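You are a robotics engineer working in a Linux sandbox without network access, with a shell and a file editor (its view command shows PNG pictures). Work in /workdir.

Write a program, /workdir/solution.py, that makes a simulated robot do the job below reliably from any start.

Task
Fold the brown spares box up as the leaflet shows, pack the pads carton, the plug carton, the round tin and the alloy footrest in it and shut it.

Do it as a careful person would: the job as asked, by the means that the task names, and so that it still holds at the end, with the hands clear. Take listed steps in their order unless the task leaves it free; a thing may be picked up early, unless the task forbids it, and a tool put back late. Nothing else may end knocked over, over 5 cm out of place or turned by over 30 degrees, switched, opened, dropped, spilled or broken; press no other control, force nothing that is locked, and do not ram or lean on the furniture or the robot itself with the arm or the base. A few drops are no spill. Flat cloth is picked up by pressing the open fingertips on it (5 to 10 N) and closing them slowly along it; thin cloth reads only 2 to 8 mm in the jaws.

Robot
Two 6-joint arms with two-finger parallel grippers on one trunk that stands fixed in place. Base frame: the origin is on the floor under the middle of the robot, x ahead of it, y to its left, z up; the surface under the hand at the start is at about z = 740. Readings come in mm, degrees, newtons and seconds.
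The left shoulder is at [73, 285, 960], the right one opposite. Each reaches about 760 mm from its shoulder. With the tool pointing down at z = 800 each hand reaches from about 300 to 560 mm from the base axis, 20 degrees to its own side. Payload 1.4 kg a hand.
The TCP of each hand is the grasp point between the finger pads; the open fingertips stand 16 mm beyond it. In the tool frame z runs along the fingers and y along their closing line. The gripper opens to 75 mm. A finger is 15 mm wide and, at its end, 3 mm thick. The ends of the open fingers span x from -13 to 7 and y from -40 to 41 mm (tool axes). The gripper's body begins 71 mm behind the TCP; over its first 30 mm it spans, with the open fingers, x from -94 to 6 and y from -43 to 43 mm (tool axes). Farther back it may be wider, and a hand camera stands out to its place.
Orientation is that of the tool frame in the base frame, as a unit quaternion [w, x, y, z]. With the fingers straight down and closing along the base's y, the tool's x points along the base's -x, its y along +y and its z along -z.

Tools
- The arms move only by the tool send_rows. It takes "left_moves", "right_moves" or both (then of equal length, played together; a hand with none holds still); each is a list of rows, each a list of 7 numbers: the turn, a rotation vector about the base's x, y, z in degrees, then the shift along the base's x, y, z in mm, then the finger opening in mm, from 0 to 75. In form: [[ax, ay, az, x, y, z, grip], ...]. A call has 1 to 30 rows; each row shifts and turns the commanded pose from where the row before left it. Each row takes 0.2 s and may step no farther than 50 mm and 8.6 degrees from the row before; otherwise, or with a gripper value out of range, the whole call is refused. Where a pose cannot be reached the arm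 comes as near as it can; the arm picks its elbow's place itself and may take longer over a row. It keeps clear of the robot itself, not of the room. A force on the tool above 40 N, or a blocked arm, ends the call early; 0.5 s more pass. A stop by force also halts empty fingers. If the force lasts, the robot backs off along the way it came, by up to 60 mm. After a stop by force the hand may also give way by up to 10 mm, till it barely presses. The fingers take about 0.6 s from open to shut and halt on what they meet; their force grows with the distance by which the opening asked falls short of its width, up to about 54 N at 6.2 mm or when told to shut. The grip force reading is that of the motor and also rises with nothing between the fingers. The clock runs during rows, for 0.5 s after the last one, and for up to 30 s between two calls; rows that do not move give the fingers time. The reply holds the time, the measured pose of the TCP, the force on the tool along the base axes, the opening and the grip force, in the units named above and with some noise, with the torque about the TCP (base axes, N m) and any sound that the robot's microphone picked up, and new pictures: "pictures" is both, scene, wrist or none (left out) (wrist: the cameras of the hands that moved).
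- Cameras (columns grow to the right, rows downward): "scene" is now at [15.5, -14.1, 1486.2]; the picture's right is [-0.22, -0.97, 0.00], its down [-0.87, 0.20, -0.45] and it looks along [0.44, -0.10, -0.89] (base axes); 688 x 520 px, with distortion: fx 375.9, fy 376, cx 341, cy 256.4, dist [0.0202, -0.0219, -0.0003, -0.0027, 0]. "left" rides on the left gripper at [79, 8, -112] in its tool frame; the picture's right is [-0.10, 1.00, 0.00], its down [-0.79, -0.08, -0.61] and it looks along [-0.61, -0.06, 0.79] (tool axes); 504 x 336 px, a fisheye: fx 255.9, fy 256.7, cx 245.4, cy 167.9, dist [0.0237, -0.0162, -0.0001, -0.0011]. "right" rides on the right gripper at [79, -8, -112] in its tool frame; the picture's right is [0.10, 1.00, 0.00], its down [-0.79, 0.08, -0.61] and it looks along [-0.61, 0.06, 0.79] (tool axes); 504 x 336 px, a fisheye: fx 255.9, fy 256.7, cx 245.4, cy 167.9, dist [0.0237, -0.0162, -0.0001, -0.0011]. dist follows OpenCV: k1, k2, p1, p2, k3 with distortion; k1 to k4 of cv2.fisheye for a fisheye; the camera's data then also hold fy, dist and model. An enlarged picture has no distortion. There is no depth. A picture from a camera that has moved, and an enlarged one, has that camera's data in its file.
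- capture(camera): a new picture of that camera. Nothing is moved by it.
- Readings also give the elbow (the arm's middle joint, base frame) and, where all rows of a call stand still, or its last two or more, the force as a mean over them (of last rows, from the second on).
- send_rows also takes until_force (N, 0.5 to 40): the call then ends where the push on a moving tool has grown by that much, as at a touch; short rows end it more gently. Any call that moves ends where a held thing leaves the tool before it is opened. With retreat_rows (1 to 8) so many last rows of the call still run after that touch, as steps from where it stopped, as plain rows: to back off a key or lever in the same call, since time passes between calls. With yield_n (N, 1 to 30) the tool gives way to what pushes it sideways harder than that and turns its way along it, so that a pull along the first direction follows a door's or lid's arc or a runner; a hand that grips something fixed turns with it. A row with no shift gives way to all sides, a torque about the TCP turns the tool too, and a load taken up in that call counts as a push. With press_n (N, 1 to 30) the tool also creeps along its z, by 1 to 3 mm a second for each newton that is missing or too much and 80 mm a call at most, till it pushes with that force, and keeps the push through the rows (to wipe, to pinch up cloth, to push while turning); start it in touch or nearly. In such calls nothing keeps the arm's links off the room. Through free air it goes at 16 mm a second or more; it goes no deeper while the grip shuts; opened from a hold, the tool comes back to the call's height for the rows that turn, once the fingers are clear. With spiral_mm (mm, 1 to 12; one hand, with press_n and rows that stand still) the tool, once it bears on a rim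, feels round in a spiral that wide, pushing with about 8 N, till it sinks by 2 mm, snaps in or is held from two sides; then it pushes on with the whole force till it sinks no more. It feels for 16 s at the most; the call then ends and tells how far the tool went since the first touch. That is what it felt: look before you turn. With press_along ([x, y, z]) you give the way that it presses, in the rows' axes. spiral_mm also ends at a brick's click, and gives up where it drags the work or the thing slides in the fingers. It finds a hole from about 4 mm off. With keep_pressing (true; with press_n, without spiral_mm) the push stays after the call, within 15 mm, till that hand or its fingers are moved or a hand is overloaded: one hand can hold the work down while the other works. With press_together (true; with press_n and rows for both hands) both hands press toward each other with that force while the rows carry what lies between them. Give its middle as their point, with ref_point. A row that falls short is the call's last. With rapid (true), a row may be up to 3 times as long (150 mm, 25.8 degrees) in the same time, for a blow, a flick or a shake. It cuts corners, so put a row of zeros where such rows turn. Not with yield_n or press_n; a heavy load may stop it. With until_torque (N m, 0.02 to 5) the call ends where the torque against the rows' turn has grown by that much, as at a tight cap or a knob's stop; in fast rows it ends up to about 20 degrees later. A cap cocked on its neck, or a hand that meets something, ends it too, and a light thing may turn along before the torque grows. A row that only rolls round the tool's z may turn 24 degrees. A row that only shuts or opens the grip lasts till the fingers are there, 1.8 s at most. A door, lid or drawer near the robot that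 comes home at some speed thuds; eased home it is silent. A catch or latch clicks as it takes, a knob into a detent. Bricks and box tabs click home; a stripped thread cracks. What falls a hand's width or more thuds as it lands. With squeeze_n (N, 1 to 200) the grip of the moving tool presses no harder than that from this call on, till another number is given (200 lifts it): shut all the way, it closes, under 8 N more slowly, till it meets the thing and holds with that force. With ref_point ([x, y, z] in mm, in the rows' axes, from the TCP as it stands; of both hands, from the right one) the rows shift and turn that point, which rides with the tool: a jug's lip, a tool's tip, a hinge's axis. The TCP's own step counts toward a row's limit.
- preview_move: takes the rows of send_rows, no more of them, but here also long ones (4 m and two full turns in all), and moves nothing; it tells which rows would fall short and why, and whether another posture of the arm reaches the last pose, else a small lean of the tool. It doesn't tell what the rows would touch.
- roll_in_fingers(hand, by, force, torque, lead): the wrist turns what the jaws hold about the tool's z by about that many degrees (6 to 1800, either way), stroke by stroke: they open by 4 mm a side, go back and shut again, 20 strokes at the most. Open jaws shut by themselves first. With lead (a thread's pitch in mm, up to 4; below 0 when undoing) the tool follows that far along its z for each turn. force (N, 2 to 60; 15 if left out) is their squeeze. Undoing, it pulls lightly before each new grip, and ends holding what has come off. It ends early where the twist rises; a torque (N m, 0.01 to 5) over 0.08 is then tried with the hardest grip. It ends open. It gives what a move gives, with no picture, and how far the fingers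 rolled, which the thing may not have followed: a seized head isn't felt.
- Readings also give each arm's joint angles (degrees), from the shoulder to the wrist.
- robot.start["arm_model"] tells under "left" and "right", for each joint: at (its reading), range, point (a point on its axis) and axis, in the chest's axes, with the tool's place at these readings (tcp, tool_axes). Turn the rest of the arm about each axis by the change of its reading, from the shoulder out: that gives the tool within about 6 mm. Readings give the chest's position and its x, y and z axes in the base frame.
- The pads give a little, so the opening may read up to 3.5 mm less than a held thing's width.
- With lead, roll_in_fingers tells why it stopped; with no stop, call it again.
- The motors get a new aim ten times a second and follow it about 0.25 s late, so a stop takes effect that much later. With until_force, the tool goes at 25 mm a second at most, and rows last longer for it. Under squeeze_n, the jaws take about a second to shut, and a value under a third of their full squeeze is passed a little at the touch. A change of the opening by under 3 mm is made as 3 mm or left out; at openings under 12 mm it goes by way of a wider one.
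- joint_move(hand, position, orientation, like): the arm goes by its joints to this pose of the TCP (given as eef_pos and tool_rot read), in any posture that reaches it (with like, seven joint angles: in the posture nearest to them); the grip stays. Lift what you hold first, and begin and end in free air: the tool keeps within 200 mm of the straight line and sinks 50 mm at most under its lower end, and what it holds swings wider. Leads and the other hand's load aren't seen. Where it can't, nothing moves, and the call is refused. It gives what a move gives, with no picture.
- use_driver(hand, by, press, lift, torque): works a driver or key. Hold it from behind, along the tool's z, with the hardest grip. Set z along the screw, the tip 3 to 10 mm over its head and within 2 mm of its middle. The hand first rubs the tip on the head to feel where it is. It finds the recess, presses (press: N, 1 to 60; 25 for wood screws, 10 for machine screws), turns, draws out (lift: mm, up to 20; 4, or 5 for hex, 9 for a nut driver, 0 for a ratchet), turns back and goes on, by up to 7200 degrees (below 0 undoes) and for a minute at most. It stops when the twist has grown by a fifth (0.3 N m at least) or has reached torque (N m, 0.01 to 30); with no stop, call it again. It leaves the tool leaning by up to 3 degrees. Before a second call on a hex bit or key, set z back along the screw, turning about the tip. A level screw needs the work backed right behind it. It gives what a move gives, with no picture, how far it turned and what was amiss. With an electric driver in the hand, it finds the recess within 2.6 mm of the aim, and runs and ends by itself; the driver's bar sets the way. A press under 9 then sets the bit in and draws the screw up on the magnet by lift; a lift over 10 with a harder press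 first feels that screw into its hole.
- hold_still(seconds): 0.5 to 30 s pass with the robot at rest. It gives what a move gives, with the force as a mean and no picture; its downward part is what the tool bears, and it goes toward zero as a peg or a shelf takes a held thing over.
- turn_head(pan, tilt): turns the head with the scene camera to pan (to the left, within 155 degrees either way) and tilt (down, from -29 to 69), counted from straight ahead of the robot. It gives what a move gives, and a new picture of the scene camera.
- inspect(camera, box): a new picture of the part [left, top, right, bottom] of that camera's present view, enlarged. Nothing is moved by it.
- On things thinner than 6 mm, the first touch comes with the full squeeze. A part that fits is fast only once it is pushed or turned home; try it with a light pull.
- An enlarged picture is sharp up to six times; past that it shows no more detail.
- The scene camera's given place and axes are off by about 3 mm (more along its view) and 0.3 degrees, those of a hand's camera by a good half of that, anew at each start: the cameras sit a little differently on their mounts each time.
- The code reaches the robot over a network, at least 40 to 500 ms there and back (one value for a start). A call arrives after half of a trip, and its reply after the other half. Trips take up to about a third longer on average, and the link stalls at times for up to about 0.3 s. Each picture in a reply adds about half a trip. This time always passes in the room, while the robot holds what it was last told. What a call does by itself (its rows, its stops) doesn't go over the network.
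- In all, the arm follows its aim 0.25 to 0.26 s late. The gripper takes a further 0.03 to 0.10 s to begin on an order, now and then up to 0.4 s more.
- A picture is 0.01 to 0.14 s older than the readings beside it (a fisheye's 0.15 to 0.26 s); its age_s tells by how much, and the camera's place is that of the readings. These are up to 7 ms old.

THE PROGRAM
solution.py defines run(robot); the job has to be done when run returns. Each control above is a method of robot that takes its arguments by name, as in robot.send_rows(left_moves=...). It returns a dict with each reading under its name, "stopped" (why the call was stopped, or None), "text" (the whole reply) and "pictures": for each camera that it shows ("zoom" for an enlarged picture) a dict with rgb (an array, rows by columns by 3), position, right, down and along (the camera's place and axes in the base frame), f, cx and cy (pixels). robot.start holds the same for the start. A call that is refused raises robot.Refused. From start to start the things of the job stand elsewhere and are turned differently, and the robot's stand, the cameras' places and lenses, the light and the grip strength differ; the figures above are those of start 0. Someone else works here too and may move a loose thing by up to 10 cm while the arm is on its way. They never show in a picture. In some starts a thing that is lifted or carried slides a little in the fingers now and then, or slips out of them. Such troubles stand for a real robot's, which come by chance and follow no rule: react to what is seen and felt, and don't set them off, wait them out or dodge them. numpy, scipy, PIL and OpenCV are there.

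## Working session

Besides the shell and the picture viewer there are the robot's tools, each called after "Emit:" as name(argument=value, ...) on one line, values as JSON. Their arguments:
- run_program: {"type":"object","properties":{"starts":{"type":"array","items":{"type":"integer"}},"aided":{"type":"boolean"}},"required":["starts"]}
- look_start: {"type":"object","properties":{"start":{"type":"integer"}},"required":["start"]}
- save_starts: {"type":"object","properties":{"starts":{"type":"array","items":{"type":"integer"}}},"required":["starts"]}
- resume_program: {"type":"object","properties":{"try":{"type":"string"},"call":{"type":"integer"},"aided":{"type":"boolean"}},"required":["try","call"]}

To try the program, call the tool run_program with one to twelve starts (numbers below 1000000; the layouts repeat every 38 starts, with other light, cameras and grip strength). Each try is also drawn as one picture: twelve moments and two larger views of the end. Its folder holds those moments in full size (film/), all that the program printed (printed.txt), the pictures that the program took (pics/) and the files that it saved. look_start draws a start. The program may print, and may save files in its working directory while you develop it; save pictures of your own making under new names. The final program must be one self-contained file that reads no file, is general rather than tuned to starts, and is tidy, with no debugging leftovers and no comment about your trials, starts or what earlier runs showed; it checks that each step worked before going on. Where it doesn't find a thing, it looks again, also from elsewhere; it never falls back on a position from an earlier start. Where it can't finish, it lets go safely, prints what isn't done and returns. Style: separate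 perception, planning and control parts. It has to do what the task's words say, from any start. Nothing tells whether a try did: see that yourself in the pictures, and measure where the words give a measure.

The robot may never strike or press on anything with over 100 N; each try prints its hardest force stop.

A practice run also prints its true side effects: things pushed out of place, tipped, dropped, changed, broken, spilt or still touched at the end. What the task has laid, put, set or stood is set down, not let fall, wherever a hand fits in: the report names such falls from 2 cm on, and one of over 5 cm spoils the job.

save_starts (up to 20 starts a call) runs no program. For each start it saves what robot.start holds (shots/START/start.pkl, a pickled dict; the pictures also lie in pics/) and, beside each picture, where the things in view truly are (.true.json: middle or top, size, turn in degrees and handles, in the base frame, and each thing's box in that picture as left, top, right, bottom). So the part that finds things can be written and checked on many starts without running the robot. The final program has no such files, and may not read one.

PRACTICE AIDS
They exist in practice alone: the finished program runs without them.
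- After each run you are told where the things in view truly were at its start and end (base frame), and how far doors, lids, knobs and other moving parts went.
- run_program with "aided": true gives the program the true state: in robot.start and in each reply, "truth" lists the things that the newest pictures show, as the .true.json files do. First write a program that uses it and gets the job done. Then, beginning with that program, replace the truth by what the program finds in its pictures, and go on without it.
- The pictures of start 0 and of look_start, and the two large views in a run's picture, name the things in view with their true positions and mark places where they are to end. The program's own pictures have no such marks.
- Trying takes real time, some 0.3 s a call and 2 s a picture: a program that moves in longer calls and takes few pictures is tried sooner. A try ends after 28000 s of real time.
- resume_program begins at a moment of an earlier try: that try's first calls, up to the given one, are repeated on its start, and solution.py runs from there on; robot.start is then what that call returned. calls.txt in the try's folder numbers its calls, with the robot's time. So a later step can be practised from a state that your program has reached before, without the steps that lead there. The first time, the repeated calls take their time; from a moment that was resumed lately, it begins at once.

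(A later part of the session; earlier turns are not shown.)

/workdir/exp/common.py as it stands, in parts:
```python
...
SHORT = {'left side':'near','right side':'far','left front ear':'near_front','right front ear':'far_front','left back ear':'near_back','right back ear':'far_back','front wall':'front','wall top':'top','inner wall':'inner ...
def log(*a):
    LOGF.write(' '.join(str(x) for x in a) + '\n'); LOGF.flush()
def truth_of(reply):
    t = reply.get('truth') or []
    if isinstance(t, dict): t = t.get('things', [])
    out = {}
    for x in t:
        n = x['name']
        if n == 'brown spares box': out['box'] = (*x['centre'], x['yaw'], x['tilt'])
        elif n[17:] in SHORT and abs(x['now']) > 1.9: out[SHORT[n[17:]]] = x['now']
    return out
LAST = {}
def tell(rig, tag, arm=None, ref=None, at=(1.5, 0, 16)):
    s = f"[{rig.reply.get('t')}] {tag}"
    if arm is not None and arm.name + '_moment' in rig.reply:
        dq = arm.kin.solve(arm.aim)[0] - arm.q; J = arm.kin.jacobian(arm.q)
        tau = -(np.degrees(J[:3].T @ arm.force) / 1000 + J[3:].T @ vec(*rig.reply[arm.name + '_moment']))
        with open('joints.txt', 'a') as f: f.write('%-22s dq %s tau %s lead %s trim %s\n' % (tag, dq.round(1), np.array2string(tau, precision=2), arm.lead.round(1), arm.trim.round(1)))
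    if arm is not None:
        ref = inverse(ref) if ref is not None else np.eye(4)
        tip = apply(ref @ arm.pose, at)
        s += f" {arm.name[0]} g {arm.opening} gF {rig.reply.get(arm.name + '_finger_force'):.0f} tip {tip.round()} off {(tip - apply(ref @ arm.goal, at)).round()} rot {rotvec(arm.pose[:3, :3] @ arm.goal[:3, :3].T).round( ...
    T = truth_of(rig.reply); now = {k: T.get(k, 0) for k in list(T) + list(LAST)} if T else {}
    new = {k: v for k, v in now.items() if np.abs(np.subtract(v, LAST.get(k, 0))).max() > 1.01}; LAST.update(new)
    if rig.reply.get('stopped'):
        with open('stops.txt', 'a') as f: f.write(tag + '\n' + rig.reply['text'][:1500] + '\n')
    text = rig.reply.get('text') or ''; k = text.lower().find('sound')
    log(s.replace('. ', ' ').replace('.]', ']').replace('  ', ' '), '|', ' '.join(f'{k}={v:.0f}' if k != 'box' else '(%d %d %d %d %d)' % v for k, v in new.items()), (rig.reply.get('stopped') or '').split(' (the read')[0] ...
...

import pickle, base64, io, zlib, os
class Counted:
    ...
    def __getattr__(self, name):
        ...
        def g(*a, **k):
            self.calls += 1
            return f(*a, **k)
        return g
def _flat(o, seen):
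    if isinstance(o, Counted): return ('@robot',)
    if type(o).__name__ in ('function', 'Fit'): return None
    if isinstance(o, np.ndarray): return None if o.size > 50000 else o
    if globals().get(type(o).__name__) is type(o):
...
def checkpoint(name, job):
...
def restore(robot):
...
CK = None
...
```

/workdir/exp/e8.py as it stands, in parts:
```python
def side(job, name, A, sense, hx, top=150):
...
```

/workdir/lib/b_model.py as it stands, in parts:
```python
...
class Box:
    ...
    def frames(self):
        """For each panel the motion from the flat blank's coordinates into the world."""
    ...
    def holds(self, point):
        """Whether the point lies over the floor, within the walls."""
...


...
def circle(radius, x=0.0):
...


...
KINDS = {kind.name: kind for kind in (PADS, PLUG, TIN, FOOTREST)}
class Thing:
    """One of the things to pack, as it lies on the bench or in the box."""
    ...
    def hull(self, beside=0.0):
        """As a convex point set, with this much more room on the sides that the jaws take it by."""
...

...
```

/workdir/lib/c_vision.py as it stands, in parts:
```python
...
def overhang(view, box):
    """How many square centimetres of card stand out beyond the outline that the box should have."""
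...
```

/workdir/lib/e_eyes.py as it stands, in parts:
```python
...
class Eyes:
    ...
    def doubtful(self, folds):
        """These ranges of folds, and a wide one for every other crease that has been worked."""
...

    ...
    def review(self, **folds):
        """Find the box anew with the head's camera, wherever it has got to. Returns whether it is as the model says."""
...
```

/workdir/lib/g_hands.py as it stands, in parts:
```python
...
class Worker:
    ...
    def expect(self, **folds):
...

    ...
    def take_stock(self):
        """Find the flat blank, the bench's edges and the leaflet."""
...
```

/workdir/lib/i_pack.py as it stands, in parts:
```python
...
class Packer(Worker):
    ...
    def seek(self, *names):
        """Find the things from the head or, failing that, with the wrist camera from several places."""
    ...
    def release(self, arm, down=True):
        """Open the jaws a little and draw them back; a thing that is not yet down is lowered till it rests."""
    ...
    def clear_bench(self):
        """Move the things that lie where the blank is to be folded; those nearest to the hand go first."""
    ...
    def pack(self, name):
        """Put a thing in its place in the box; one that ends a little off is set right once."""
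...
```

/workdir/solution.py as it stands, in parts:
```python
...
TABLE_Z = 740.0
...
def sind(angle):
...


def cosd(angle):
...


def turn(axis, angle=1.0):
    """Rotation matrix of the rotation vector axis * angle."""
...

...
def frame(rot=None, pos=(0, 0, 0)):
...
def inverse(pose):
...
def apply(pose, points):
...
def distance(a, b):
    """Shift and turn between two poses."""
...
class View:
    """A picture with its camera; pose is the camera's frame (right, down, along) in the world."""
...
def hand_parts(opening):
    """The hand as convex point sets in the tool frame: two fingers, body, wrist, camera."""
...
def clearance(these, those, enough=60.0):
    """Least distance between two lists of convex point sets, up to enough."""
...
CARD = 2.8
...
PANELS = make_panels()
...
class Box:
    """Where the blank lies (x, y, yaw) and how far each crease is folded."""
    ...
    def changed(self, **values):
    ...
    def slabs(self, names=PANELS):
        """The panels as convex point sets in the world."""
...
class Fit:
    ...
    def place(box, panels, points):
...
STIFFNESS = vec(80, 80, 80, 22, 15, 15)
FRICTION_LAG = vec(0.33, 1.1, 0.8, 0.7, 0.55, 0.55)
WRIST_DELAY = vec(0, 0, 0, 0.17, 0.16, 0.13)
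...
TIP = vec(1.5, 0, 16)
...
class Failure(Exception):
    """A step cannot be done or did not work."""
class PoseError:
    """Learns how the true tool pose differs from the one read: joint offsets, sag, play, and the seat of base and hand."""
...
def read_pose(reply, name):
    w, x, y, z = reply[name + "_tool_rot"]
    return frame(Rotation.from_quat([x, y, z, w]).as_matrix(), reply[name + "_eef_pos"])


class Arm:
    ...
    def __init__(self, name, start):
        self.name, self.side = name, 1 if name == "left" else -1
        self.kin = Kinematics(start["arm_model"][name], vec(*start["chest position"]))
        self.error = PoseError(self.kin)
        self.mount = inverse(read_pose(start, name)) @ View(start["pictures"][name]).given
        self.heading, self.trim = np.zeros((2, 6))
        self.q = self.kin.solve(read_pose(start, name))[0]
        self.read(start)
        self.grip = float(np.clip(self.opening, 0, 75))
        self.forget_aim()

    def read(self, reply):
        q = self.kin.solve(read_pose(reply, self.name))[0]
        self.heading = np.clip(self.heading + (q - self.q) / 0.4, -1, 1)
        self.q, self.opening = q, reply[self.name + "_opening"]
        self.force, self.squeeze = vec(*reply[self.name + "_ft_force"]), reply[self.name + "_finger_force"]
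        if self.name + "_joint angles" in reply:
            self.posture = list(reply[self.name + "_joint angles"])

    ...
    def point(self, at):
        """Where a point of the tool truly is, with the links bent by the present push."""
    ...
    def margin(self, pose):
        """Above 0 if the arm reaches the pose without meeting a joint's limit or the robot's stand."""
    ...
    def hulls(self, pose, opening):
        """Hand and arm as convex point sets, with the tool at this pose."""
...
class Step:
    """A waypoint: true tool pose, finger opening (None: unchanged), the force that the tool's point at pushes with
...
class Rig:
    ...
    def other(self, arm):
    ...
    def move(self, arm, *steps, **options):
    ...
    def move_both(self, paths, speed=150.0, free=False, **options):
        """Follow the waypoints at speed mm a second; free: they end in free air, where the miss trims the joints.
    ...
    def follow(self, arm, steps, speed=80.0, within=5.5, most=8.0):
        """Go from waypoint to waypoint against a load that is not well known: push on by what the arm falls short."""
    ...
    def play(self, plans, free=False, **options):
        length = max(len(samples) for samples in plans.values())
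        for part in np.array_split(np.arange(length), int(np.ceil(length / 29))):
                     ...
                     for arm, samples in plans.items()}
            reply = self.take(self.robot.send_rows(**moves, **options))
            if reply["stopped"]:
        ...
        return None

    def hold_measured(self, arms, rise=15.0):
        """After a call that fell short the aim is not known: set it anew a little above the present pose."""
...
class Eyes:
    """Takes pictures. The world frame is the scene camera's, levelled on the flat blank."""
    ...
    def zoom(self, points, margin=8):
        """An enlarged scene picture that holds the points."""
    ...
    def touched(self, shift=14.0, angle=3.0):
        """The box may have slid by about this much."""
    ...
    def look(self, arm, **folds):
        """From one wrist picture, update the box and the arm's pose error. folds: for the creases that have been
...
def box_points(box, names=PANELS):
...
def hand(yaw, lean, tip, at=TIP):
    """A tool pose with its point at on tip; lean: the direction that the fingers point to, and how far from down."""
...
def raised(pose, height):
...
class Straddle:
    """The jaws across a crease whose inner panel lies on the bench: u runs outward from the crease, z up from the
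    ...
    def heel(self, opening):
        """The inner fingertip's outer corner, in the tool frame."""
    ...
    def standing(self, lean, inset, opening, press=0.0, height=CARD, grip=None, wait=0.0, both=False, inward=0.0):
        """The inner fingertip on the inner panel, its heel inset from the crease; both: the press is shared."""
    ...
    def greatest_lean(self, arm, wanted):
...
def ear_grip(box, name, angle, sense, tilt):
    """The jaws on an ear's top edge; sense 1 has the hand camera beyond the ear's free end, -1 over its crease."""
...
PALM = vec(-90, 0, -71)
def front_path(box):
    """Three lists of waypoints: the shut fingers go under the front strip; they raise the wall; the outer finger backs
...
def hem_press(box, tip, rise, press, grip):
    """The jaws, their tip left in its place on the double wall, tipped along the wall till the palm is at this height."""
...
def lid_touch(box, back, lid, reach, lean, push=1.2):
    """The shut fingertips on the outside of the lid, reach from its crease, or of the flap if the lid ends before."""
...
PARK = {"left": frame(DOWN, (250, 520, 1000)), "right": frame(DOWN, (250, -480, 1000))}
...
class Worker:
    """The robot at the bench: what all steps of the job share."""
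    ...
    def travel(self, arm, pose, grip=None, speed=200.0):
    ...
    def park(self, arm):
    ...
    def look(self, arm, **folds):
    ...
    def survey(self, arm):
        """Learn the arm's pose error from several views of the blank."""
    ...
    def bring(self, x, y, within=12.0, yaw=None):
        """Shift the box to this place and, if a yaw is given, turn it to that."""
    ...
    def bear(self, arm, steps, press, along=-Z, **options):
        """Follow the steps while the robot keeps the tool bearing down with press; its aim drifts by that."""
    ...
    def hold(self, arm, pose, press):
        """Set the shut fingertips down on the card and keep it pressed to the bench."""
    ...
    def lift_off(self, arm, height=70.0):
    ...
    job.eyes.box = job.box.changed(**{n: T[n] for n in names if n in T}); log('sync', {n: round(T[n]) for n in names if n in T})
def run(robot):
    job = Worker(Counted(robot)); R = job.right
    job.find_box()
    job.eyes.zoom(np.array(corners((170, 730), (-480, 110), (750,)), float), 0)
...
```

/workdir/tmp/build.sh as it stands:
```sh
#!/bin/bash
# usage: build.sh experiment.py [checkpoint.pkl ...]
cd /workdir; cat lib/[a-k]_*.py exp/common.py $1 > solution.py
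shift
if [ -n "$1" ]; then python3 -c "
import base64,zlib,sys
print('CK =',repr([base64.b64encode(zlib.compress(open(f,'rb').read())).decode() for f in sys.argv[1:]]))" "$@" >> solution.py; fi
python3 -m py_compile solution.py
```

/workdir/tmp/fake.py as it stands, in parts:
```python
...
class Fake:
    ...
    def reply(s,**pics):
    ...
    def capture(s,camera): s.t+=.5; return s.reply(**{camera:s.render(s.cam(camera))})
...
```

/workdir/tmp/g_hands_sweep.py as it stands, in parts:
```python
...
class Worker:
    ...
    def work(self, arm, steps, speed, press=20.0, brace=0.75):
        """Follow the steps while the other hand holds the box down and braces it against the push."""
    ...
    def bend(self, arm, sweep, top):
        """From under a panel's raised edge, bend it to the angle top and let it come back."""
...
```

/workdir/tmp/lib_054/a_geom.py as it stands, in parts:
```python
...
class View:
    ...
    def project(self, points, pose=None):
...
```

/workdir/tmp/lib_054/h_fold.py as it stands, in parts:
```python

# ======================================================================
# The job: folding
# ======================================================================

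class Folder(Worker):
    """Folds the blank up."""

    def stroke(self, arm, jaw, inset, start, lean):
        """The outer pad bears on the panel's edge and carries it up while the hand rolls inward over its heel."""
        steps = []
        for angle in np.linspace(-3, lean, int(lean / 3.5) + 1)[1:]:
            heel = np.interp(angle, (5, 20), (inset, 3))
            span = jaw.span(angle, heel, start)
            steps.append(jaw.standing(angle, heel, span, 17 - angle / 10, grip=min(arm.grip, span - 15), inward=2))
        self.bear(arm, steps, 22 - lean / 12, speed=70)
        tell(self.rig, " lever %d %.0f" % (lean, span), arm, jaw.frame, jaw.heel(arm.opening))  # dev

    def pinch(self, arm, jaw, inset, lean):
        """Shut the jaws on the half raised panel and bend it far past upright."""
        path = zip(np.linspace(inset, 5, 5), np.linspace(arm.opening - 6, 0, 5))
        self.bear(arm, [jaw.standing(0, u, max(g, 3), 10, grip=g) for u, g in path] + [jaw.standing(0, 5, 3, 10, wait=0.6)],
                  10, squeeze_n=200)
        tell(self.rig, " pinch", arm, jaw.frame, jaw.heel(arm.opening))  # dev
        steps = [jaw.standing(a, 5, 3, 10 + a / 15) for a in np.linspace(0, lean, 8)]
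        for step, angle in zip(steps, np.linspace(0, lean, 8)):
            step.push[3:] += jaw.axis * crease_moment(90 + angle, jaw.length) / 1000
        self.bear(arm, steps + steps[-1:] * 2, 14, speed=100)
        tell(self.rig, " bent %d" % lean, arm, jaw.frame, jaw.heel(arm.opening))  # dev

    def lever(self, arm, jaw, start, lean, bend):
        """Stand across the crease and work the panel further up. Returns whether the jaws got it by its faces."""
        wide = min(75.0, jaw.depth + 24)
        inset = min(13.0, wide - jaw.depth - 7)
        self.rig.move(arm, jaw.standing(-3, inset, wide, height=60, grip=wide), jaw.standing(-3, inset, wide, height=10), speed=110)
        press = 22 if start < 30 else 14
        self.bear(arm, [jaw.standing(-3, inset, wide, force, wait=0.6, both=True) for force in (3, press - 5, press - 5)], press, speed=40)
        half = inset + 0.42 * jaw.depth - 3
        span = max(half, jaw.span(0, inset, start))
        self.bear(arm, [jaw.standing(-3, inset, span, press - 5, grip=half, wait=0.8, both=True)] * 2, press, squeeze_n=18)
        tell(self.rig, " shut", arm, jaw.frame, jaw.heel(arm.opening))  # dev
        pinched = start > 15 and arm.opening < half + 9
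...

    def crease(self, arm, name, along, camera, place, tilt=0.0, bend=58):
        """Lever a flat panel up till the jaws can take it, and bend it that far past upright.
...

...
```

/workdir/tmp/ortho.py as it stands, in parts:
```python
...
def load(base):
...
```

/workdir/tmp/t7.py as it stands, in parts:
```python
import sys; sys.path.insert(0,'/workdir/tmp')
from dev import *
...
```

```bash
cd /workdir && python3 - <<'E'
import re
s=open('lib/h_fold.py').read()
a=s.index("    def crease(self"); 
new='''    def crease(self, name, along, camera, place, tilt=0.0, bend=58, least=55, room=12.0):
        """With the box at this place, lever a flat panel up till the jaws can take it, and bend it that far past upright,
        so that it stays at least that steep. tilt helps the wrist with that last bend."""
        arm, pinched = self.left, False
        for _ in range(14):
            if self.box[name] >= least + 12 * (not pinched):
                return
            self.bring(*place, 25, room=room)
            self.park(self.right)
            stance = name, along, camera, tilt * (self.box[name] > 30)
            above = Straddle(self.box, *stance).standing(0, 25, 75, height=75).pose
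            if max(distance(arm.goal, above)[0] / 30, distance(arm.goal, above)[1] / 10) > 1:
                self.travel(arm, above, 75)
                self.look(arm)
            jaw, start = Straddle(self.box, *stance), self.box[name]
            pinched = self.lever(arm, jaw, start, jaw.greatest_lean(arm, 58 if start > 30 and bend > 20 else 48), bend)
            tell(self.rig, name)  # dev
            self.eyes.touched()
            self.look(arm, **{name: (0, 90 if pinched else min(90, start + 48))})
        raise Failure("the %s panel does not stay up" % name)

    def flatten(self, name, along, press):
        """While the other hand holds the blank, lay a raised panel over as far as it goes, so that it keeps square."""
        arm, jaw = self.left, Straddle(self.box, name, along, Y)
        reach, outward = jaw.depth - 9, jaw.frame[:3, 0]

        def touch(angle, lean, force):
            pose = jaw.pose(lean, reach * cosd(angle) + 2 * sind(angle), reach * sind(angle) + 3, jaw.heel(0))
            return Step(pose, 0, force * (Z * cosd(angle) - outward * sind(angle)))
        first = jaw.pose(4, reach * cosd(min(self.box[name], 80)) + 16, reach - 4, jaw.heel(0))
        self.travel(arm, raised(first, 40), 0)
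        self.rig.move(arm, first, touch(90, 2, 1), touch(110, -3, 2), touch(128, -9, 4), touch(144, -15, 5), speed=90)
        tell(self.rig, " over", arm, jaw.frame, jaw.heel(0))  # dev
        self.bear(arm, [touch(152, -18, force) for force in (press / 2, *[press - 5] * 4)], press,
                  along=-Z * 0.92 - outward * 0.39, speed=40)
        tell(self.rig, " pressed", arm, jaw.frame, jaw.heel(0))  # dev
        self.rig.hold_measured([arm], 8)
        self.rig.move(arm, touch(125, -9, 1), touch(100, 0, 0), raised(touch(75, 4, 0).pose, 15), raised(first, 45), speed=120)
        tell(self.rig, name)  # dev

    def ear_stance(self, arm, name):
        """The way of taking an ear that leaves the arm the most room throughout."""
        holder = self.rig.other(arm)
        around = holder.hulls(holder.goal, 0) + self.leaflet

        def merit(stance):
            poses = [ear_grip(self.box, name, angle, *stance).pose for angle in (12, 40, 75, 110, 148)]
            return min(min(2 * arm.margin(pose), clearance(arm.hulls(pose, 30), around))
                       for pose in poses + [raised(poses[0], 45), raised(poses[2], 45)]) - abs(stance[1]) / 2
        stance = max(((sense, tilt) for sense in (1, -1) for tilt in (0, 14, -14, 22, -22)), key=merit)
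        log("  stance", stance, round(merit(stance)))  # dev
        return stance

    def tuck_ear(self, arm, name):
        """Take an ear by its faces and turn it far past square."""
        stance, folds = self.ear_stance(arm, name), {}

        def grip(angle):
            return ear_grip(self.box, name, max(12, angle), *stance)
        for _ in range(3):
            self.travel(arm, raised(grip(self.box[name]).pose, 45), 50)
            self.look(arm, **folds)
            start = grip(self.box[name]).pose
            self.rig.move(arm, raised(start, 35), start, speed=90, free=True)
            self.rig.move(arm, Step(start, 0, wait=0.8))
            tell(self.rig, " got " + name, arm, self.box.pose)  # dev
            if arm.opening > 1:
                self.rig.move(arm, *(grip(a) for a in (*range(30, 151, 15), 150) if a > self.box[name]), speed=130)
                tell(self.rig, " turned " + name, arm, self.box.pose)  # dev
            turned = arm.opening > 1 and distance(arm.pose, grip(150).pose)[1] < 25
            if turned:
                self.rig.move(arm, *(grip(angle).pose for angle in range(135, 74, -15)), speed=130)
            self.rig.move(arm, Step(arm.goal, 34, wait=0.6), raised(arm.goal, 50), speed=130)
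            tell(self.rig, " left " + name)  # dev
            if turned:
                return self.expect(**{name: 78.0})
            folds = {name: (0, 80)}
        raise Failure("the %s ear does not stay in" % name)

    def tuck_ears(self, arm, names, spot):
        """One hand holds the blank down at the spot while the other turns two ears in."""
        holder, names = self.rig.other(arm), [name for name in names if self.box[name] < 65]
        if names:
            self.travel(arm, self.box.pose @ hand(0, (90 * holder.side, 35), (0, 190 * arm.side, 110)), 50)
            self.hold(holder, self.box.pose @ hand(0, (90 * arm.side, 25), (*spot, CARD)), 20)
            for name in names:
                self.tuck_ear(arm, name)
            self.lift_off(holder)

    def roll_front(self):
        """Raise the front wall, roll its top and inner wall over the ears and press the tabs home with the palm."""
        arm = self.right
        self.travel(arm, front_path(self.box)[0][0].pose, 0)
        self.hold(self.left, self.box.pose @ hand(0, (-90, 20), (-35, 42, CARD)), 20)
        self.look(arm)
        enter, rise, roll, shut = front_path(self.box)
        jaw = Straddle(self.box, "front", 0, -X)  # dev
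        self.rig.move(arm, *enter, speed=70)
        self.rig.move(arm, *rise, speed=80)
        tell(self.rig, " risen", arm, jaw.frame, jaw.heel(arm.opening - 3))  # dev
        stop = self.rig.follow(arm, roll, within=7)
        tell(self.rig, " rolled %s" % (stop or "")[:20], arm, jaw.frame, jaw.heel(arm.opening - 3))  # dev
        if not stop:
            for step in shut + shut[-1:]:
                self.rig.move(arm, step, speed=40)
            tell(self.rig, " squeezed", arm, jaw.frame, jaw.heel(arm.opening - 3))  # dev
            tip = arm.point(TIP)
            for height, press in ((66, 0), (58, 6), (56, 14), (55, 22), (54, 28), (54, 33)):
                stop = self.rig.move(arm, hem_press(self.box, tip, height, press, 9), speed=70)
                tell(self.rig, " palm %d z %.0f" % (press, arm.point(PALM)[2] - TABLE_Z), arm, jaw.frame, jaw.heel(arm.opening - 3))  # dev
                if stop and press > 20:
                    break
            self.rig.move(arm, hem_press(self.box, tip, 60, 0, 9), hem_press(self.box, tip, 66, 0, 30))
        self.rig.move(arm, Step(arm.goal, 36), raised(arm.goal, 70), speed=100)
        self.lift_off(self.left)
        tell(self.rig, "front")  # dev

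    def raise_back(self):
        """Lift the lid by its flap till the back wall stands upright, and let it down again as far as it springs."""
        arm = self.left

        def start(out, up):
            return frame(pos=self.box.pose[:3, 1] * out + Z * up) @ lid_touch(self.box, 0, 0, 178, -48).pose
        self.travel(arm, start(45, 60), 0)
        self.look(arm)
        self.hold(self.right, self.box.pose @ hand(0, (90, 25), (-20, -20, CARD)), 15)
        rows = ((0, 0, 178), (12, 6, 175), (28, 9, 172), (45, 10, 165), (62, 10, 145), (78, 10, 125), (92, 14, 110))
        path = [lid_touch(self.box, *row, -48) for row in rows]
        self.rig.move(arm, start(45, 0), *path[:3], speed=90)
        tell(self.rig, " lifted", arm)  # dev
        self.rig.move(arm, *path[3:], speed=110)
        tell(self.rig, " upright", arm)  # dev
        self.rig.move(arm, *path[-2:2:-1], lid_touch(self.box, 25, 0, 162, -48, 0), start(30, 110), speed=130)
        self.lift_off(self.right)
        tell(self.rig, "back")  # dev

    def shut_lid(self):
        """The left hand brings the lid down; the right steadies the box and then steers the flap inside the front wall."""
        left, right, box = self.left, self.right, self.box
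        front = Straddle(box, "front", 0, -X)

        def finger(lean, u, z, push=0.0):
            return Step(front.pose(lean, u, z, front.heel(0)), 0, -front.frame[:3, 0] * push, wait=0.4)

        def lid(back, fold, *touch):
            return lid_touch(box, back, max(fold, box["lid"]), *touch)
        back = Straddle(box, "back", 0, -X)  # dev
        self.travel(left, lid(box["back"] - 18, 0, 150, -48).pose, 0)
        self.hold(right, finger(-60, -5, 56).pose, 12)
        rows = (max(50, box["back"]), 8, 110, -48), (70, 10, 90, -48), (92, 12, 75, -48, 2.7), (92, 32, 72, -44, 2.7)
        self.rig.move(left, *(lid(*row) for row in rows), lid(92, 50, 74, -34, 2.7), speed=90)
        tell(self.rig, " half", left, back.frame, back.heel(0))  # dev
        self.rig.hold_measured([right], 8)
        self.holder = None
        self.rig.move(right, finger(-50, 50, 72), finger(-25, 50, 64), speed=130)
        self.rig.follow(left, [lid(92, 65, 76, -25, 2.7)], within=3, most=4)
        tell(self.rig, " low", left, back.frame, back.heel(0))  # dev
        self.rig.robot.capture(camera="right")  # dev
        for u, push in ((22, 0), (8, 2.5), (-3, 3.5), (-14, 4)):
            self.rig.move_both({left: [lid(92, 66, 76, -25, 2.7 + 0.7 * push)], right: [finger(-25, u, 64, push)]}, speed=50)
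            tell(self.rig, " flap", right, front.frame, front.heel(0))  # dev
        self.rig.follow(right, [finger(-25, -14, 64, 4)], within=4, most=4)
        tell(self.rig, " flap", right, front.frame, front.heel(0))  # dev
        self.rig.robot.capture(camera="right")  # dev
        for fold in (72, 78, 84):
            self.rig.move(left, lid(92, fold, 76, -25, 5.5), speed=25)
            tell(self.rig, " in %d" % fold, left, back.frame, back.heel(0))  # dev
        self.rig.move(right, finger(-25, 10, 66), finger(-25, 40, 75), speed=90)
        tell(self.rig, " out", right, front.frame, front.heel(0))  # dev
        for reach, press in ((76, 7), (130, 7), (130, 12)):
            self.rig.move(left, lid(90, 90, reach, -25, press), speed=50)
            tell(self.rig, " home %d" % press, left, back.frame, back.heel(0))  # dev
        self.rig.move(left, lid(90, 90, 130, -25, 0), raised(lid(90, 90, 130, -25).pose, 70), speed=70)
        tell(self.rig, "shut")  # dev
'''
open('lib/h_fold.py','w').write(s[:a]+new)
open('lib/j_job.py','w').write('''

# ======================================================================
# The job: its steps in order, each with its check
# ======================================================================

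LOCKED = dict(front=90.0, top=90.0, inner=90.0, near=89.0, far=89.0, near_front=90.0, far_front=90.0)
SHUT = dict(back=90.0, lid=90.0, flap=90.0, near_back=90.0, far_back=90.0, near_wing=90.0, far_wing=90.0)


class Job(Folder, Packer):
    """The whole job. Each step can be begun again after a failure."""

    def steps(self):
        return [("find the blank and the things", self.look_round), ("clear the bench", self.clear_bench),
                ("lay the blank out", self.lay_out), ("fold the sides up", self.fold_sides),
                ("turn the ears in", self.fold_ears), ("roll the front wall and lock it", self.fold_front),
                ("fold the lid's wings and flap up", self.fold_wings), ("raise the back wall", self.fold_back),
                *[("pack the " + name, lambda name=name: self.pack(name)) for name in KINDS],
                ("shut the lid", self.close)]

    @property
    def near_place(self):
        """The x at which the hand has room, and the bench under it, on the blank's near side."""
        return max(395.0, self.bench[0] + 110)

    def look_round(self):
        self.take_stock()
        self.seek(*KINDS)
        self.survey(self.right)

    def lay_out(self):
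        self.park(self.right)
        self.survey(self.left)
        self.bring(385, 105, 40)
        self.park(self.left)
        self.survey(self.right, 2)
        self.bring(375, 125, 40, yaw=5)

    def fold_sides(self):
        """The inner wall's crease is worked first: once the sides stand, the hand has no room for that."""
        self.crease("inner", 0, -X, (368, 155), bend=0, least=32)
        self.crease("far", 35, Y, (372, 125), room=28)
        self.crease("near", 30, Y, (self.near_place, 115), tilt=20)
        self.hold(self.right, self.box.pose @ hand(0, (90, 25), (-10, -110, CARD)), 20)
        for name, press in (("near", 15), ("far", 28)):
            self.flatten(name, 35, press)
        self.lift_off(self.right)
        self.expect(near=81.0, far=81.0)
        self.check(dict(near=(30, 100), far=(30, 100)), 62, "the sides do not stay up")

    def fold_ears(self):
        self.seek(*KINDS)
        self.clear_bench()
        self.bring(375, 0, 15, yaw=2)
        self.tuck_ears(self.left, ("near_back", "far_back"), (-10, -105))
        self.tuck_ears(self.right, ("far_front", "near_front"), (-10, 112))

    def fold_front(self):
        self.bring(375, 0, 25, yaw=2)
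        before = self.box
        self.roll_front()
        self.expect(**LOCKED)
        if not self.as_expected(20):
            self.eyes.box = before.changed(front=45.0, top=35.0, inner=68.0)
            self.review(front=(0, 90), top=(0, 70), inner=(30, 90))
            raise Failure("the front wall has not locked")

    def fold_wings(self):
        self.crease("flap", 0, -X, (385, -90), bend=25, least=48)
        self.crease("far_wing", 235, Y, (375, -90), room=28)
        self.crease("near_wing", 235, Y, (self.near_place, -90), tilt=20)
        self.hold(self.right, self.box.pose @ hand(0, (90, 30), (-20, 135, CARD)), 20)
        for name in ("near_wing", "far_wing"):
            self.flatten(name, 255, 22)
        self.lift_off(self.right)
        self.expect(near_wing=92.0, far_wing=92.0)
        self.check(dict(near_wing=(30, 110), far_wing=(30, 110)), 78, "the lid's wings do not stay up")

    def fold_back(self):
        self.bring(385, -90, 25)
        if self.box["back"] < 25:
            self.raise_back()
            self.expect(back=42.0, lid=2.0)
        self.check(dict(back=(0, 70)), 25, "the back wall does not stay up")

    def close(self):
        self.review(back=(10, 80), lid=(0, 70))
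        self.travel(self.left, self.box.pose @ hand(0, (-90, 25), (60, 40, 170)), 0)
        self.look(self.left)
        self.park(self.left)
        self.travel(self.right, self.box.pose @ hand(0, (90, 25), (0, -110, 100)), 0)
        self.look(self.right)
        before = self.box
        self.shut_lid()
        self.expect(**SHUT)
        if not self.as_expected(8):
            self.eyes.box = before.changed(back=50.0, lid=35.0)
            self.review(back=(20, 90), lid=(0, 90))
            raise Failure("the lid does not stay shut")

    def check(self, folds, least, complaint):
        """Look at these creases from the head; each has to stand at least that steep."""
        self.review(**folds)
        if min(self.box[name] for name in folds) < least:
            raise Failure(complaint)

    def as_expected(self, most):
        """Whether no more than so many square centimetres of card stand out beyond the outline that the box should have."""
        good = self.review()
        log("   overhang %.1f" % overhang(self.eyes.zoom(box_points(self.box), 60), self.box))  # dev
        return good and overhang(self.eyes.zoom(box_points(self.box), 60), self.box) < most

    def let_go(self):
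        """Free both hands and take them clear of the work."""
        self.holder = None
        for arm in self.rig.arms:
            if distance(arm.goal, PARK[arm.name])[0] > 30:
                self.rig.hold_measured([arm], 4)
                if arm.opening > 14 and arm.squeeze > 8 and arm.grip < 5:
                    self.release(arm, False)
                grip = min(75.0, arm.opening + 12) if arm.opening > 1 else 0
                self.rig.move(arm, Step(arm.goal, grip, wait=0.6), raised(arm.goal, max(0.0, TABLE_Z + 90 - arm.point(TIP)[2])),
                              speed=80, squeeze_n=200)
        self.park()

    def attempt(self, step, tries=3):
        """Do a step; after a failure let go, look again and begin it anew. Returns whether it is done."""
        for n in range(tries):
            try:
                if n:
                    self.let_go()
                    if self.box:
                        self.review() or self.review(**self.eyes.doubtful({}))
                step()
                return True
            except (Failure, self.rig.robot.Refused) as trouble:
                print("Trouble:", trouble)
                log("TROUBLE", trouble)  # dev
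        return False


def run(robot):
    job = Job(robot)
    steps = job.steps()
    while steps and job.attempt(steps[0][1]):
        steps.pop(0)
    job.attempt(job.let_go)
    print("Not done: " + "; ".join(name for name, _ in steps) if steps else "The box is folded, packed and shut.")
''')
s=open('exp/common.py').read()
a=s.index("def truth_of"); b=s.index("def tell")
s=s[:a]+'''ITEMS = {'pads carton': 'pads', 'plug carton': 'plug', 'round tin': 'tin', 'alloy footrest': 'rest'}
def truth_of(reply):
    t = reply.get('truth') or []
    if isinstance(t, dict): t = t.get('things', [])
    out = {}
    for x in t:
        n = x['name']
        if n == 'brown spares box': out['box'] = (*x['centre'], x['yaw'], x['tilt'])
        elif n in ITEMS: out[ITEMS[n]] = (*x['centre'], x['yaw'], x['tilt'])
        elif n[17:] in SHORT: out[SHORT[n[17:]]] = x['now']
    return out
LAST = {}
TRUTH = {}
'''+s[b:]
a=s.index("    T = truth_of(rig.reply); now"); b=s.index("import pickle, base64")
s=s[:a]+'''    T = truth_of(rig.reply); TRUTH.update(T)
    new = {k: v for k, v in T.items() if np.abs(np.subtract(v, LAST.get(k, 0))).max() > (2.01 if k in ITEMS.values() else 1.5)}; LAST.update(new)
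    text = rig.reply.get('text') or ''
    if rig.reply.get('stopped') or tag.strip()[:4] in ('palm', 'home', 'shut'):
        with open('stops.txt', 'a') as f: f.write(tag + '\\n' + text[:2500] + '\\n')
    log(s.replace('. ', ' ').replace('.]', ']').replace('  ', ' '), '|', ' '.join(f'{k}={v:.0f}' if np.ndim(v) == 0 else (k if k != 'box' else '') + '(%d %d %d %d %d)' % v for k, v in new.items()), (rig.reply.get('stopped') or '').split(' (the read')[0].split('; the comm')[0].replace('stopped in ', 'STOP ').replace('the force on the tool passed its limit at', 'F').replace('the arm was ', ''))
def seen(eyes, arm, ok, names=()):
    b = eyes.box; T = TRUTH; t = T.get('box', (0,) * 5)
    log('   look', arm.name[0] if arm else 'HEAD', ok, '#%d' % getattr(eyes.robot, 'calls', 0), 'n', eyes.fit.count, 'sup %.2f' % eyes.fit.support, 'box %.0f %.0f %.1f (%d %d %d)' % (b['x'], b['y'], b['yaw'], t[0], t[1], t[3]), ' '.join('%s %.0f(%.0f)' % (k, b[k], T.get(k, 0)) for k in PANELS if k in names or abs(b[k] - T.get(k, b[k])) > 12))

'''+s[b:]
s=s.replace('''            self.calls += 1
            return f(*a, **k)
''','''            self.calls += 1
            r = f(*a, **k)
            for line in (r.get('text') or '').split('\\n'):
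                if any(w in line.lower() for w in ('sound', 'click', 'thud', 'heard', 'micro')): log('   SOUND', line[:120])
            return r
''')
s+='''
def dev_run(robot, last=99):
    import traceback
    job = restore(robot) if CK else Job(Counted(robot))
    steps = job.steps()
    while getattr(job, 'stage', 0) < min(last, len(steps)):
        name, step = steps[getattr(job, 'stage', 0)]; log('STEP', name, job.rig.reply.get('t'))
        if not job.attempt(step): log('GAVE UP', name); break
        job.stage = getattr(job, 'stage', 0) + 1; checkpoint(str(job.stage), job)
    job.attempt(job.let_go); tell(job.rig, 'end')
    return job
'''
open('exp/common.py','w').write(s)
open('exp/full.py','w').write('def run(robot):\n    dev_run(robot)\n')
E
tmp/build.sh exp/full.py && python3 -m pyflakes solution.py 2>/dev/null | head; grep -n "def \(crease\|flatten\|lever\)" solution.py
```

```text
1213:def crease_moment(angle, length):
1607:    def lever(self, arm, jaw, start, lean, bend):
1630:    def crease(self, name, along, camera, place, tilt=0.0, bend=58, least=55, room=12.0):
1651:    def flatten(self, name, along, press):
```

```bash
cd /workdir && cat > tmp/fake.py <<'E'
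"""dry run of solution.py against an ideal robot: catches plain bugs, reach failures and collisions between the arms"""
import sys,pickle,os,numpy as np,cv2,json,time
sys.path.insert(0,'/workdir/tmp')
N=int(sys.argv[1]); os.makedirs(f'/tmp/dry{N}',exist_ok=True); os.chdir(f'/tmp/dry{N}')
exec(compile(open('/workdir/solution.py').read(),'solution.py','exec'))
class Fake:
    class Refused(Exception): pass
    def __init__(s,n):
        s.start=pickle.load(open(f'/workdir/shots/{n}/start.pkl','rb'))
        T={t['name']:t for c in ('left','right','scene') for t in json.load(open(f'/workdir/shots/{n}/pics/000_{c}.true.json'))['things']}
        t=T['brown spares box']; s.box=Box(*t['centre'][:2],t['yaw']); s.t=0; s.calls=0; s.pics=0
        s.things={k:Thing(KINDS[k],*T[k]['centre'][:2],T[k]['yaw']) if k in T else Thing(KINDS[k],300,-420,90) for k in KINDS}
        s.pose={h:read_pose(s.start,h) for h in ('left','right')}; s.open={h:75. for h in s.pose}
        s.mount={h:inverse(s.pose[h])@View(s.start['pictures'][h]).given for h in s.pose}
        s.scene=dict(s.start['pictures']['scene']); s.held=None; s.job=None; s.warned={}
    def reply(s,**pics):
        r=dict(t=round(s.t,1),stopped=None,text='',pictures=pics); s.calls+=1; s.pics+=len(pics)
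        for h,T in s.pose.items():
            x,y,z,w=Rotation.from_matrix(T[:3,:3]).as_quat()
            r.update({h+'_eef_pos':T[:3,3].tolist(),h+'_tool_rot':[w,x,y,z],h+'_opening':s.open[h],h+'_ft_force':[0,0,0],h+'_finger_force':5,h+'_joint angles':[0]*7})
        return r
    def cam(s,camera):
        if camera=='scene': return s.scene
        T=s.pose[camera]@s.mount[camera]
        return dict(s.start['pictures'][camera],position=T[:3,3],right=T[:3,0],down=T[:3,1],along=T[:3,2])
    def capture(s,camera): s.t+=.5; return s.reply(**{camera:s.cam(camera)})
    def turn_head(s,pan,tilt): return s.capture('scene')
    def inspect(s,camera,box): s.t+=.5; return s.reply(zoom=s.cam(camera))
    def warn(s,what,d):
        f=sys._getframe(); names=[]
        while f: names.append(f.f_code.co_name); f=f.f_back
        key=what,'<'.join([n for n in names if n not in ('warn','send_rows','g','play','move','move_both','check','attempt','dev_run','run','<module>','<lambda>')][:3])
        s.warned[key]=min(d,s.warned.get(key,99))
    def check(s,h):
        j=s.job; H={a.name:a.hulls(s.pose[a.name],s.open[a.name]) for a in j.rig.arms}
        d=clearance(H['left'],H['right'],15.)
        if d<15: s.warn('arms',d)
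        d=clearance(H[h],j.leaflet,10.)
        if d<10: s.warn('leaflet',d)
        d=clearance(H[h][2:],[t.hull() for k,t in s.things.items() if k!=s.held],6.)
        if d<6: s.warn('things',d)
        if j.box:
            for n in PANELS:
                d=clearance(H[h][2:],j.box.slabs([n]),4.)
                if d<4: s.warn(n,d)
        d=min(x[:,2].min() for x in H[h][2:])-740
        if d<8: s.warn('bench',d)
    def send_rows(s,left_moves=None,right_moves=None,**k):
        s.sq=k.get('squeeze_n',getattr(s,'sq',200)); n=len(left_moves or right_moves); assert n<=30
        for i in range(n):
          for h,rows in (('left',left_moves),('right',right_moves)):
            if not rows: continue
            r=rows[i]; assert np.linalg.norm(r[:3])<=8.6 and np.linalg.norm(r[3:6])<=50 and 0<=r[6]<=75,r
            s.pose[h]=frame(turn(r[:3])@s.pose[h][:3,:3],s.pose[h][:3,3]+r[3:6]); s.open[h]=max(r[6],2 if s.t>0 and any(f=='tuck_ear' for f in (sys._getframe(k).f_code.co_name for k in range(2,7))) else 0)+(20 if h=='left' and s.sq<20 and 0<r[6]<55 and s.calls%3==0 else 0)
            if h=='right':
                for key,t in s.things.items():
                    w=t.kind.size[1]; d=s.pose[h][:3,3]-t.place
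                    if s.held is None and s.sq==18 and r[6]<w and np.linalg.norm(d[:2])<40 and d[2]<30: s.held=key; s.rel=inverse(s.pose[h])@t.pose
                    if s.held==key:
                        P=s.pose[h]@s.rel; s.things[key]=Thing(t.kind,*P[:2,3],np.degrees(np.arctan2(P[1,0],P[0,0]))); s.things[key].place[2]=P[2,3]
                        if r[6]>w: s.held=None
                        else: s.open[h]=w
                    elif r[6]<1 and d[2]<30 and clearance(hull:=[apply(s.pose[h],p) for p in hand_parts(0)[:2]],[t.hull()],1.)<.5: t.place[:2]+=r[3:5]
            if CHECK and i%2==0: s.check(h)
        s.t+=.2*n+.8; return s.reply()
    def joint_move(s,hand,position,orientation,like=None):
        w,x,y,z=orientation; s.pose[hand]=frame(Rotation.from_quat([x,y,z,w]).as_matrix(),position); s.t+=1.5; return s.reply()
    def hold_still(s,seconds): s.t+=seconds; return s.reply()
CHECK=len(sys.argv)>2
f=Fake(N)
def look(s,a,**k):
    s.box=s.box.changed(**{n:min(hi,dict(inner=46,flap=58).get(n,72)) for n,(lo,hi) in k.items()}); f.t+=.5; f.pics+=1; return True
def level_on(s,box): s.box=f.box; return True
def find(s,view,kind,xr,yr,others):
    t=f.things[kind.name]; return Thing(kind,*t.place[:2],t.yaw,CARD*s.box.holds(t.place))
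Eyes.look=look; Eyes.review=lambda s,**k: True; Eyes.level_on=level_on; Eyes.find=find
seen=lambda *a: None; overhang=lambda *a: 0.; find_box=lambda *a: (f.box,1.)
BENCH={11:(303,-395),24:(247,-401),18:(215,-403),17:(247,-450),26:(247,-450),33:(247,-450),35:(247,-450)}
find_bench=lambda v: BENCH.get(N,(215,-450))
init=Worker.__init__
def init2(s,r): init(s,r); f.job=s
Worker.__init__=init2
FRICTION_LAG[:]=0; STIFFNESS[:]=1e5; WRIST_DELAY[:]=0; PoseError.TYPICAL[:]=0
t0=time.time(); run(f); print(N,'dry run ended: t',round(f.t),'calls',f.calls,'pics',f.pics,'cpu',round(time.time()-t0),'stage',getattr(f.job,'stage',0), 'leaflet',f.job.leaflet and f.job.leaflet[0][:2,:2].round().tolist())
for k,d in f.warned.items(): print('  near',k,round(d,1))
E
python3 tmp/fake.py 23 c; grep -v '^\[' /tmp/dry23/log.txt | head -60
```

```text
Trouble: the near_back ear does not stay in
Trouble: the far_back ear does not stay in
Trouble: the far_front ear does not stay in
23 dry run ended: t 521 calls 210 pics 47 cpu 20 stage 4 leaflet [[596.0, 31.0], [412.0, 409.0]]
STEP find the blank and the things 0.0
bench (215, -450) leaflet [[596.0, 31.0], [412.0, 409.0]]
CHECKPOINT 1 7
STEP clear the bench 19.1
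transfer pads carton [ 259. -254.] 86 grasp [0. 0. 0.] 2 70.0 to [ 280. -304.] 90
transfer alloy footrest [ 343. -297.] 89 grasp [0. 0. 0.] 2 42.0 to [ 352. -304.] 270
transfer round tin [ 416. -264.] 49 grasp [0. 0. 0.] 2 70.0 to [ 280. -400.] 270
transfer plug carton [ 587. -304.] 91 grasp [-12.   0.   0.] 2 48.0 to [ 412. -304.] 270
CHECKPOINT 2 45
STEP lay the blank out 111.5
CHECKPOINT 3 58
STEP fold the sides up 158.8
CHECKPOINT 4 130
STEP turn the ears in 338.5
  stance (-1, -14) 8
TROUBLE the near_back ear does not stay in
  stance (1, 0) 44
TROUBLE the far_back ear does not stay in
  stance (1, 0) 39
TROUBLE the far_front ear does not stay in
GAVE UP turn the ears in
```

```bash
cd /workdir && sed -i 's/for k in range(2,7)/for k in range(2,10)/' tmp/fake.py && sed -i 's/^init=Worker.__init__/find_leaflet=lambda v: [apply(frame(pos=({28:532,12:608}.get(N,632),30,740)),LEAFLET)]\ninit=Worker.__init__/' tmp/fake.py && (python3 tmp/fake.py 23 c & python3 tmp/fake.py 28 c; wait); grep -v '^\[' /tmp/dry23/log.txt | tail -32
```

```text
Trouble: the right arm cannot reach [287. -95. 789.]
Trouble: the right arm cannot reach [287. -95. 789.]
Trouble: the right arm cannot reach [287. -95. 789.]
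28 dry run ended: t 494 calls 191 pics 41 cpu 18 stage 4 leaflet [[532.0, -180.0], [532.0, 240.0]]
Trouble: the alloy footrest is not in the box
Trouble: the alloy footrest is not in the box
Trouble: the alloy footrest is not in the box
23 dry run ended: t 1257 calls 522 pics 127 cpu 65 stage 11 leaflet [[632.0, -180.0], [632.0, 240.0]]
  near ('far', 'bear<stroke<lever') 0.0
  near ('things', 'roll_front<fold_front') 2.1
  near ('far_front', 'roll_front<fold_front') 0.0
  near ('back', 'bear<pinch<lever') 3.0
  near ('lid', 'bear<pinch<lever') 3.0
  near ('bench', 'bear<pinch<lever') 5.8
  near ('far_wing', 'bear<pinch<lever') 0.0
  near ('far_wing', 'lever<crease<fold_wings') 0.0
TROUBLE the alloy footrest is not in the box
pack alloy footrest off None [-123. -204.    0.]
transfer alloy footrest [ 280. -304.] 90 grasp [0. 0. 0.] 2 42.0 to [ 280. -304.] 90
pack alloy footrest off None [-123. -204.    0.]
transfer alloy footrest [ 280. -304.] 90 grasp [0. 0. 0.] 2 42.0 to [ 280. -304.] 90
pack alloy footrest off None [-123. -204.    0.]
transfer alloy footrest [ 280. -304.] 90 grasp [0. 0. 0.] 2 42.0 to [ 280. -304.] 90
pack alloy footrest off None [-123. -204.    0.]
transfer alloy footrest [ 280. -304.] 90 grasp [0. 0. 0.] 2 42.0 to [ 280. -304.] 90
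pack alloy footrest off None [-123. -204.    0.]
transfer alloy footrest [ 280. -304.] 90 grasp [0. 0. 0.] 2 42.0 to [ 280. -304.] 90
pack alloy footrest off None [-123. -204.    0.]
transfer alloy footrest [ 280. -304.] 90 grasp [0. 0. 0.] 2 42.0 to [ 280. -304.] 90
pack alloy footrest off None [-123. -204.    0.]
transfer alloy footrest [ 280. -304.] 90 grasp [0. 0. 0.] 2 42.0 to [ 280. -304.] 90
TROUBLE the alloy footrest is not in the box
pack alloy footrest off None [-123. -204.    0.]
transfer alloy footrest [ 280. -304.] 90 grasp [0. 0. 0.] 2 42.0 to [ 280. -304.] 90
pack alloy footrest off None [-123. -204.    0.]
transfer alloy footrest [ 280. -304.] 90 grasp [0. 0. 0.] 2 42.0 to [ 280. -304.] 90
pack alloy footrest off None [-123. -204.    0.]
transfer alloy footrest [ 280. -304.] 90 grasp [0. 0. 0.] 2 42.0 to [ 280. -304.] 90
pack alloy footrest off None [-123. -204.    0.]
transfer alloy footrest [ 280. -304.] 90 grasp [0. 0. 0.] 2 42.0 to [ 280. -304.] 90
pack alloy footrest off None [-123. -204.    0.]
transfer alloy footrest [ 280. -304.] 90 grasp [0. 0. 0.] 2 42.0 to [ 280. -304.] 90
pack alloy footrest off None [-123. -204.    0.]
transfer alloy footrest [ 280. -304.] 90 grasp [0. 0. 0.] 2 42.0 to [ 280. -304.] 90
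pack alloy footrest off None [-123. -204.    0.]
transfer alloy footrest [ 280. -304.] 90 grasp [0. 0. 0.] 2 42.0 to [ 280. -304.] 90
TROUBLE the alloy footrest is not in the box
GAVE UP pack the alloy footrest
```

```bash
cd /workdir && cat > tmp/dev.py <<'E'
import sys,glob,json,pickle,os
sys.path.insert(0,'/workdir/tmp')
from mont import mont
for f in sorted(glob.glob('/workdir/lib/[a-j]_*.py')): exec(compile(open(f).read(),f,'exec'))
np.set_printoptions(linewidth=200,suppress=True,precision=1)
TRUTH={}; log=print; truth_of=lambda r:{}; tell=seen=lambda *a,**k:None
def loadview(base):
    c=json.load(open(base+'.json')); c['rgb']=cv2.imread(base+'.png')[...,::-1].copy(); return View(c)
def startof(s): return pickle.load(open(f'/workdir/shots/{s%38}/start.pkl','rb'))
def truthof(s):
    T={}
    for c in ('scene','left','right'):
        for t in json.load(open(f'/workdir/shots/{s%38}/pics/000_{c}.true.json'))['things']: T[t['name']]=t
    return T
class Stub:
    def __init__(s,n): s.start=startof(n); s.calls=0
def jobof(n): return Job(Stub(n))
def _unflat(o, seen, robot):
    if isinstance(o, tuple) and o and isinstance(o[0], str) and o[0][:1] == '@':
        if o[0] == '@robot': return robot
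        if o[0] == '@ref': return seen[o[1]]
        x = seen[o[1]] = object.__new__(globals()[o[2]]); x.__dict__.update(_unflat(o[3], seen, robot)); return x
    if isinstance(o, dict): return {k: _unflat(v, seen, robot) for k, v in o.items()}
    if isinstance(o, (list, tuple)): return type(o)(_unflat(v, seen, robot) for v in o)
    return o
def ckof(path): return _unflat(pickle.load(open(path,'rb'))[1],{},None)
def draw(view,box,cam=None,fit=None,k=1.0,col=(0,255,0)):
    im=cv2.resize(view.rgb[...,::-1].copy(),None,fx=k,fy=k,interpolation=cv2.INTER_CUBIC)
    fr=box.frames()
    for n,p in PANELS.items():
        o=p.outline; pts=np.concatenate([np.linspace(a,b,8) for a,b in zip(o,np.roll(o,-1,0))])
        uv=(view.project(apply(fr[n],np.c_[pts,np.full(len(pts),CARD)]),cam)+0.5)*k-0.5
        cv2.polylines(im,[np.round(np.clip(uv,-5e3,5e3)*8).astype(np.int32)],True,col,1,cv2.LINE_AA,3)
    if fit is not None and fit.count:
        for p,g in zip(fit.pixels,fit.good): cv2.circle(im,tuple(int(x) for x in (p+0.5)*k),1,(255,255,0) if g else (0,0,255),-1)
    return im
E
cat > tmp/t8.py <<'E'
from dev import *
j=jobof(28)
for y in (0,-20):
 for yaw in (-3,2,7):
  for x in (360,375,390,405):
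    box=Box(x,y,yaw,near=81,far=81,inner=46); out=[]
    for arm,name,spot in ((j.left,'near_back',(-10,-105)),(j.left,'far_back',(-10,-105)),(j.right,'far_front',(-10,112)),(j.right,'near_front',(-10,112))):
        h=j.rig.other(arm); around=h.hulls(box.pose@hand(0,(90*arm.side,25),(*spot,CARD)),0)
        def merit(st):
            poses=[ear_grip(box,name,a,*st).pose for a in (12,40,75,110,148)]
            return min(min(2*arm.margin(p),clearance(arm.hulls(p,30),around)) for p in poses+[raised(poses[0],45),raised(poses[2],45)])
        m={st:merit(st) for st in [(s,t) for s in (1,-1) for t in (0,14,-14,22,-22,-30)]}
        b=max(m,key=lambda s:m[s]-abs(s[1])/2); out.append('%s %s %d'%(name,b,m[b]))
    print(x,y,yaw,out)
E
cd tmp && python3 t8.py; grep -a stance /tmp/dry28/log.txt
```

```text
360 0 -3 ['near_back (-1, -14) 25', 'far_back (1, 14) 39', 'far_front (1, 14) 45', 'near_front (-1, -14) 21']
375 0 -3 ['near_back (-1, 0) 25', 'far_back (1, 14) 38', 'far_front (1, 14) 44', 'near_front (-1, -14) 24']
390 0 -3 ['near_back (-1, 0) 28', 'far_back (1, 14) 25', 'far_front (1, 14) 34', 'near_front (-1, -14) 27']
405 0 -3 ['near_back (-1, 0) 31', 'far_back (1, 14) 13', 'far_front (1, 14) 21', 'near_front (-1, -14) 28']
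360 0 2 ['near_back (-1, -14) 22', 'far_back (1, 0) 33', 'far_front (1, 14) 45', 'near_front (-1, -14) 28']
375 0 2 ['near_back (-1, -14) 22', 'far_back (1, 14) 39', 'far_front (1, 14) 39', 'near_front (-1, 0) 22']
390 0 2 ['near_back (-1, -14) 22', 'far_back (1, 14) 32', 'far_front (1, 14) 27', 'near_front (-1, 0) 25']
405 0 2 ['near_back (-1, 0) 16', 'far_back (1, 14) 20', 'far_front (1, 14) 14', 'near_front (-1, 0) 28']
360 0 7 ['near_back (-1, -14) 6', 'far_back (1, 0) 39', 'far_front (1, 14) 45', 'near_front (-1, 0) 23']
375 0 7 ['near_back (-1, -14) 10', 'far_back (1, 0) 33', 'far_front (1, 14) 32', 'near_front (-1, 0) 38']
390 0 7 ['near_back (-1, -14) 13', 'far_back (1, 14) 39', 'far_front (1, 14) 20', 'near_front (-1, 0) 41']
405 0 7 ['near_back (-1, -14) 16', 'far_back (1, 14) 27', 'far_front (1, 14) 8', 'near_front (-1, 0) 43']
360 -20 -3 ['near_back (-1, -14) 24', 'far_back (1, 14) 39', 'far_front (1, 14) 45', 'near_front (-1, -14) 29']
375 -20 -3 ['near_back (-1, 0) 18', 'far_back (1, 14) 27', 'far_front (1, 14) 45', 'near_front (-1, -14) 28']
390 -20 -3 ['near_back (-1, 0) 21', 'far_back (1, 14) 15', 'far_front (1, 14) 43', 'near_front (-1, -14) 28']
405 -20 -3 ['near_back (-1, 0) 24', 'far_back (1, 14) 3', 'far_front (1, 14) 31', 'near_front (-1, -14) 28']
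360 -20 2 ['near_back (-1, -14) 15', 'far_back (1, 14) 39', 'far_front (1, 14) 45', 'near_front (-1, -14) 28']
375 -20 2 ['near_back (-1, -14) 19', 'far_back (1, 14) 34', 'far_front (1, 14) 45', 'near_front (-1, 0) 30']
390 -20 2 ['near_back (-1, -14) 20', 'far_back (1, 14) 22', 'far_front (1, 14) 37', 'near_front (-1, 0) 33']
405 -20 2 ['near_back (-1, -14) 20', 'far_back (1, 14) 9', 'far_front (1, 14) 24', 'near_front (-1, 0) 36']
360 -20 7 ['near_back (-1, -14) -2', 'far_back (1, 0) 35', 'far_front (1, 14) 45', 'near_front (-1, 0) 23']
375 -20 7 ['near_back (-1, -14) 1', 'far_back (1, 14) 39', 'far_front (1, 14) 43', 'near_front (-1, 0) 38']
390 -20 7 ['near_back (-1, -14) 5', 'far_back (1, 14) 29', 'far_front (1, 14) 30', 'near_front (-1, 0) 48']
405 -20 7 ['near_back (-1, -14) 8', 'far_back (1, 14) 17', 'far_front (1, 22) 23', 'near_front (-1, 0) 51']
  stance (-1, 0) -22
  stance (1, 0) 39
  stance (1, -22) -10
  stance (1, -22) -10
  stance (1, -22) -10
```

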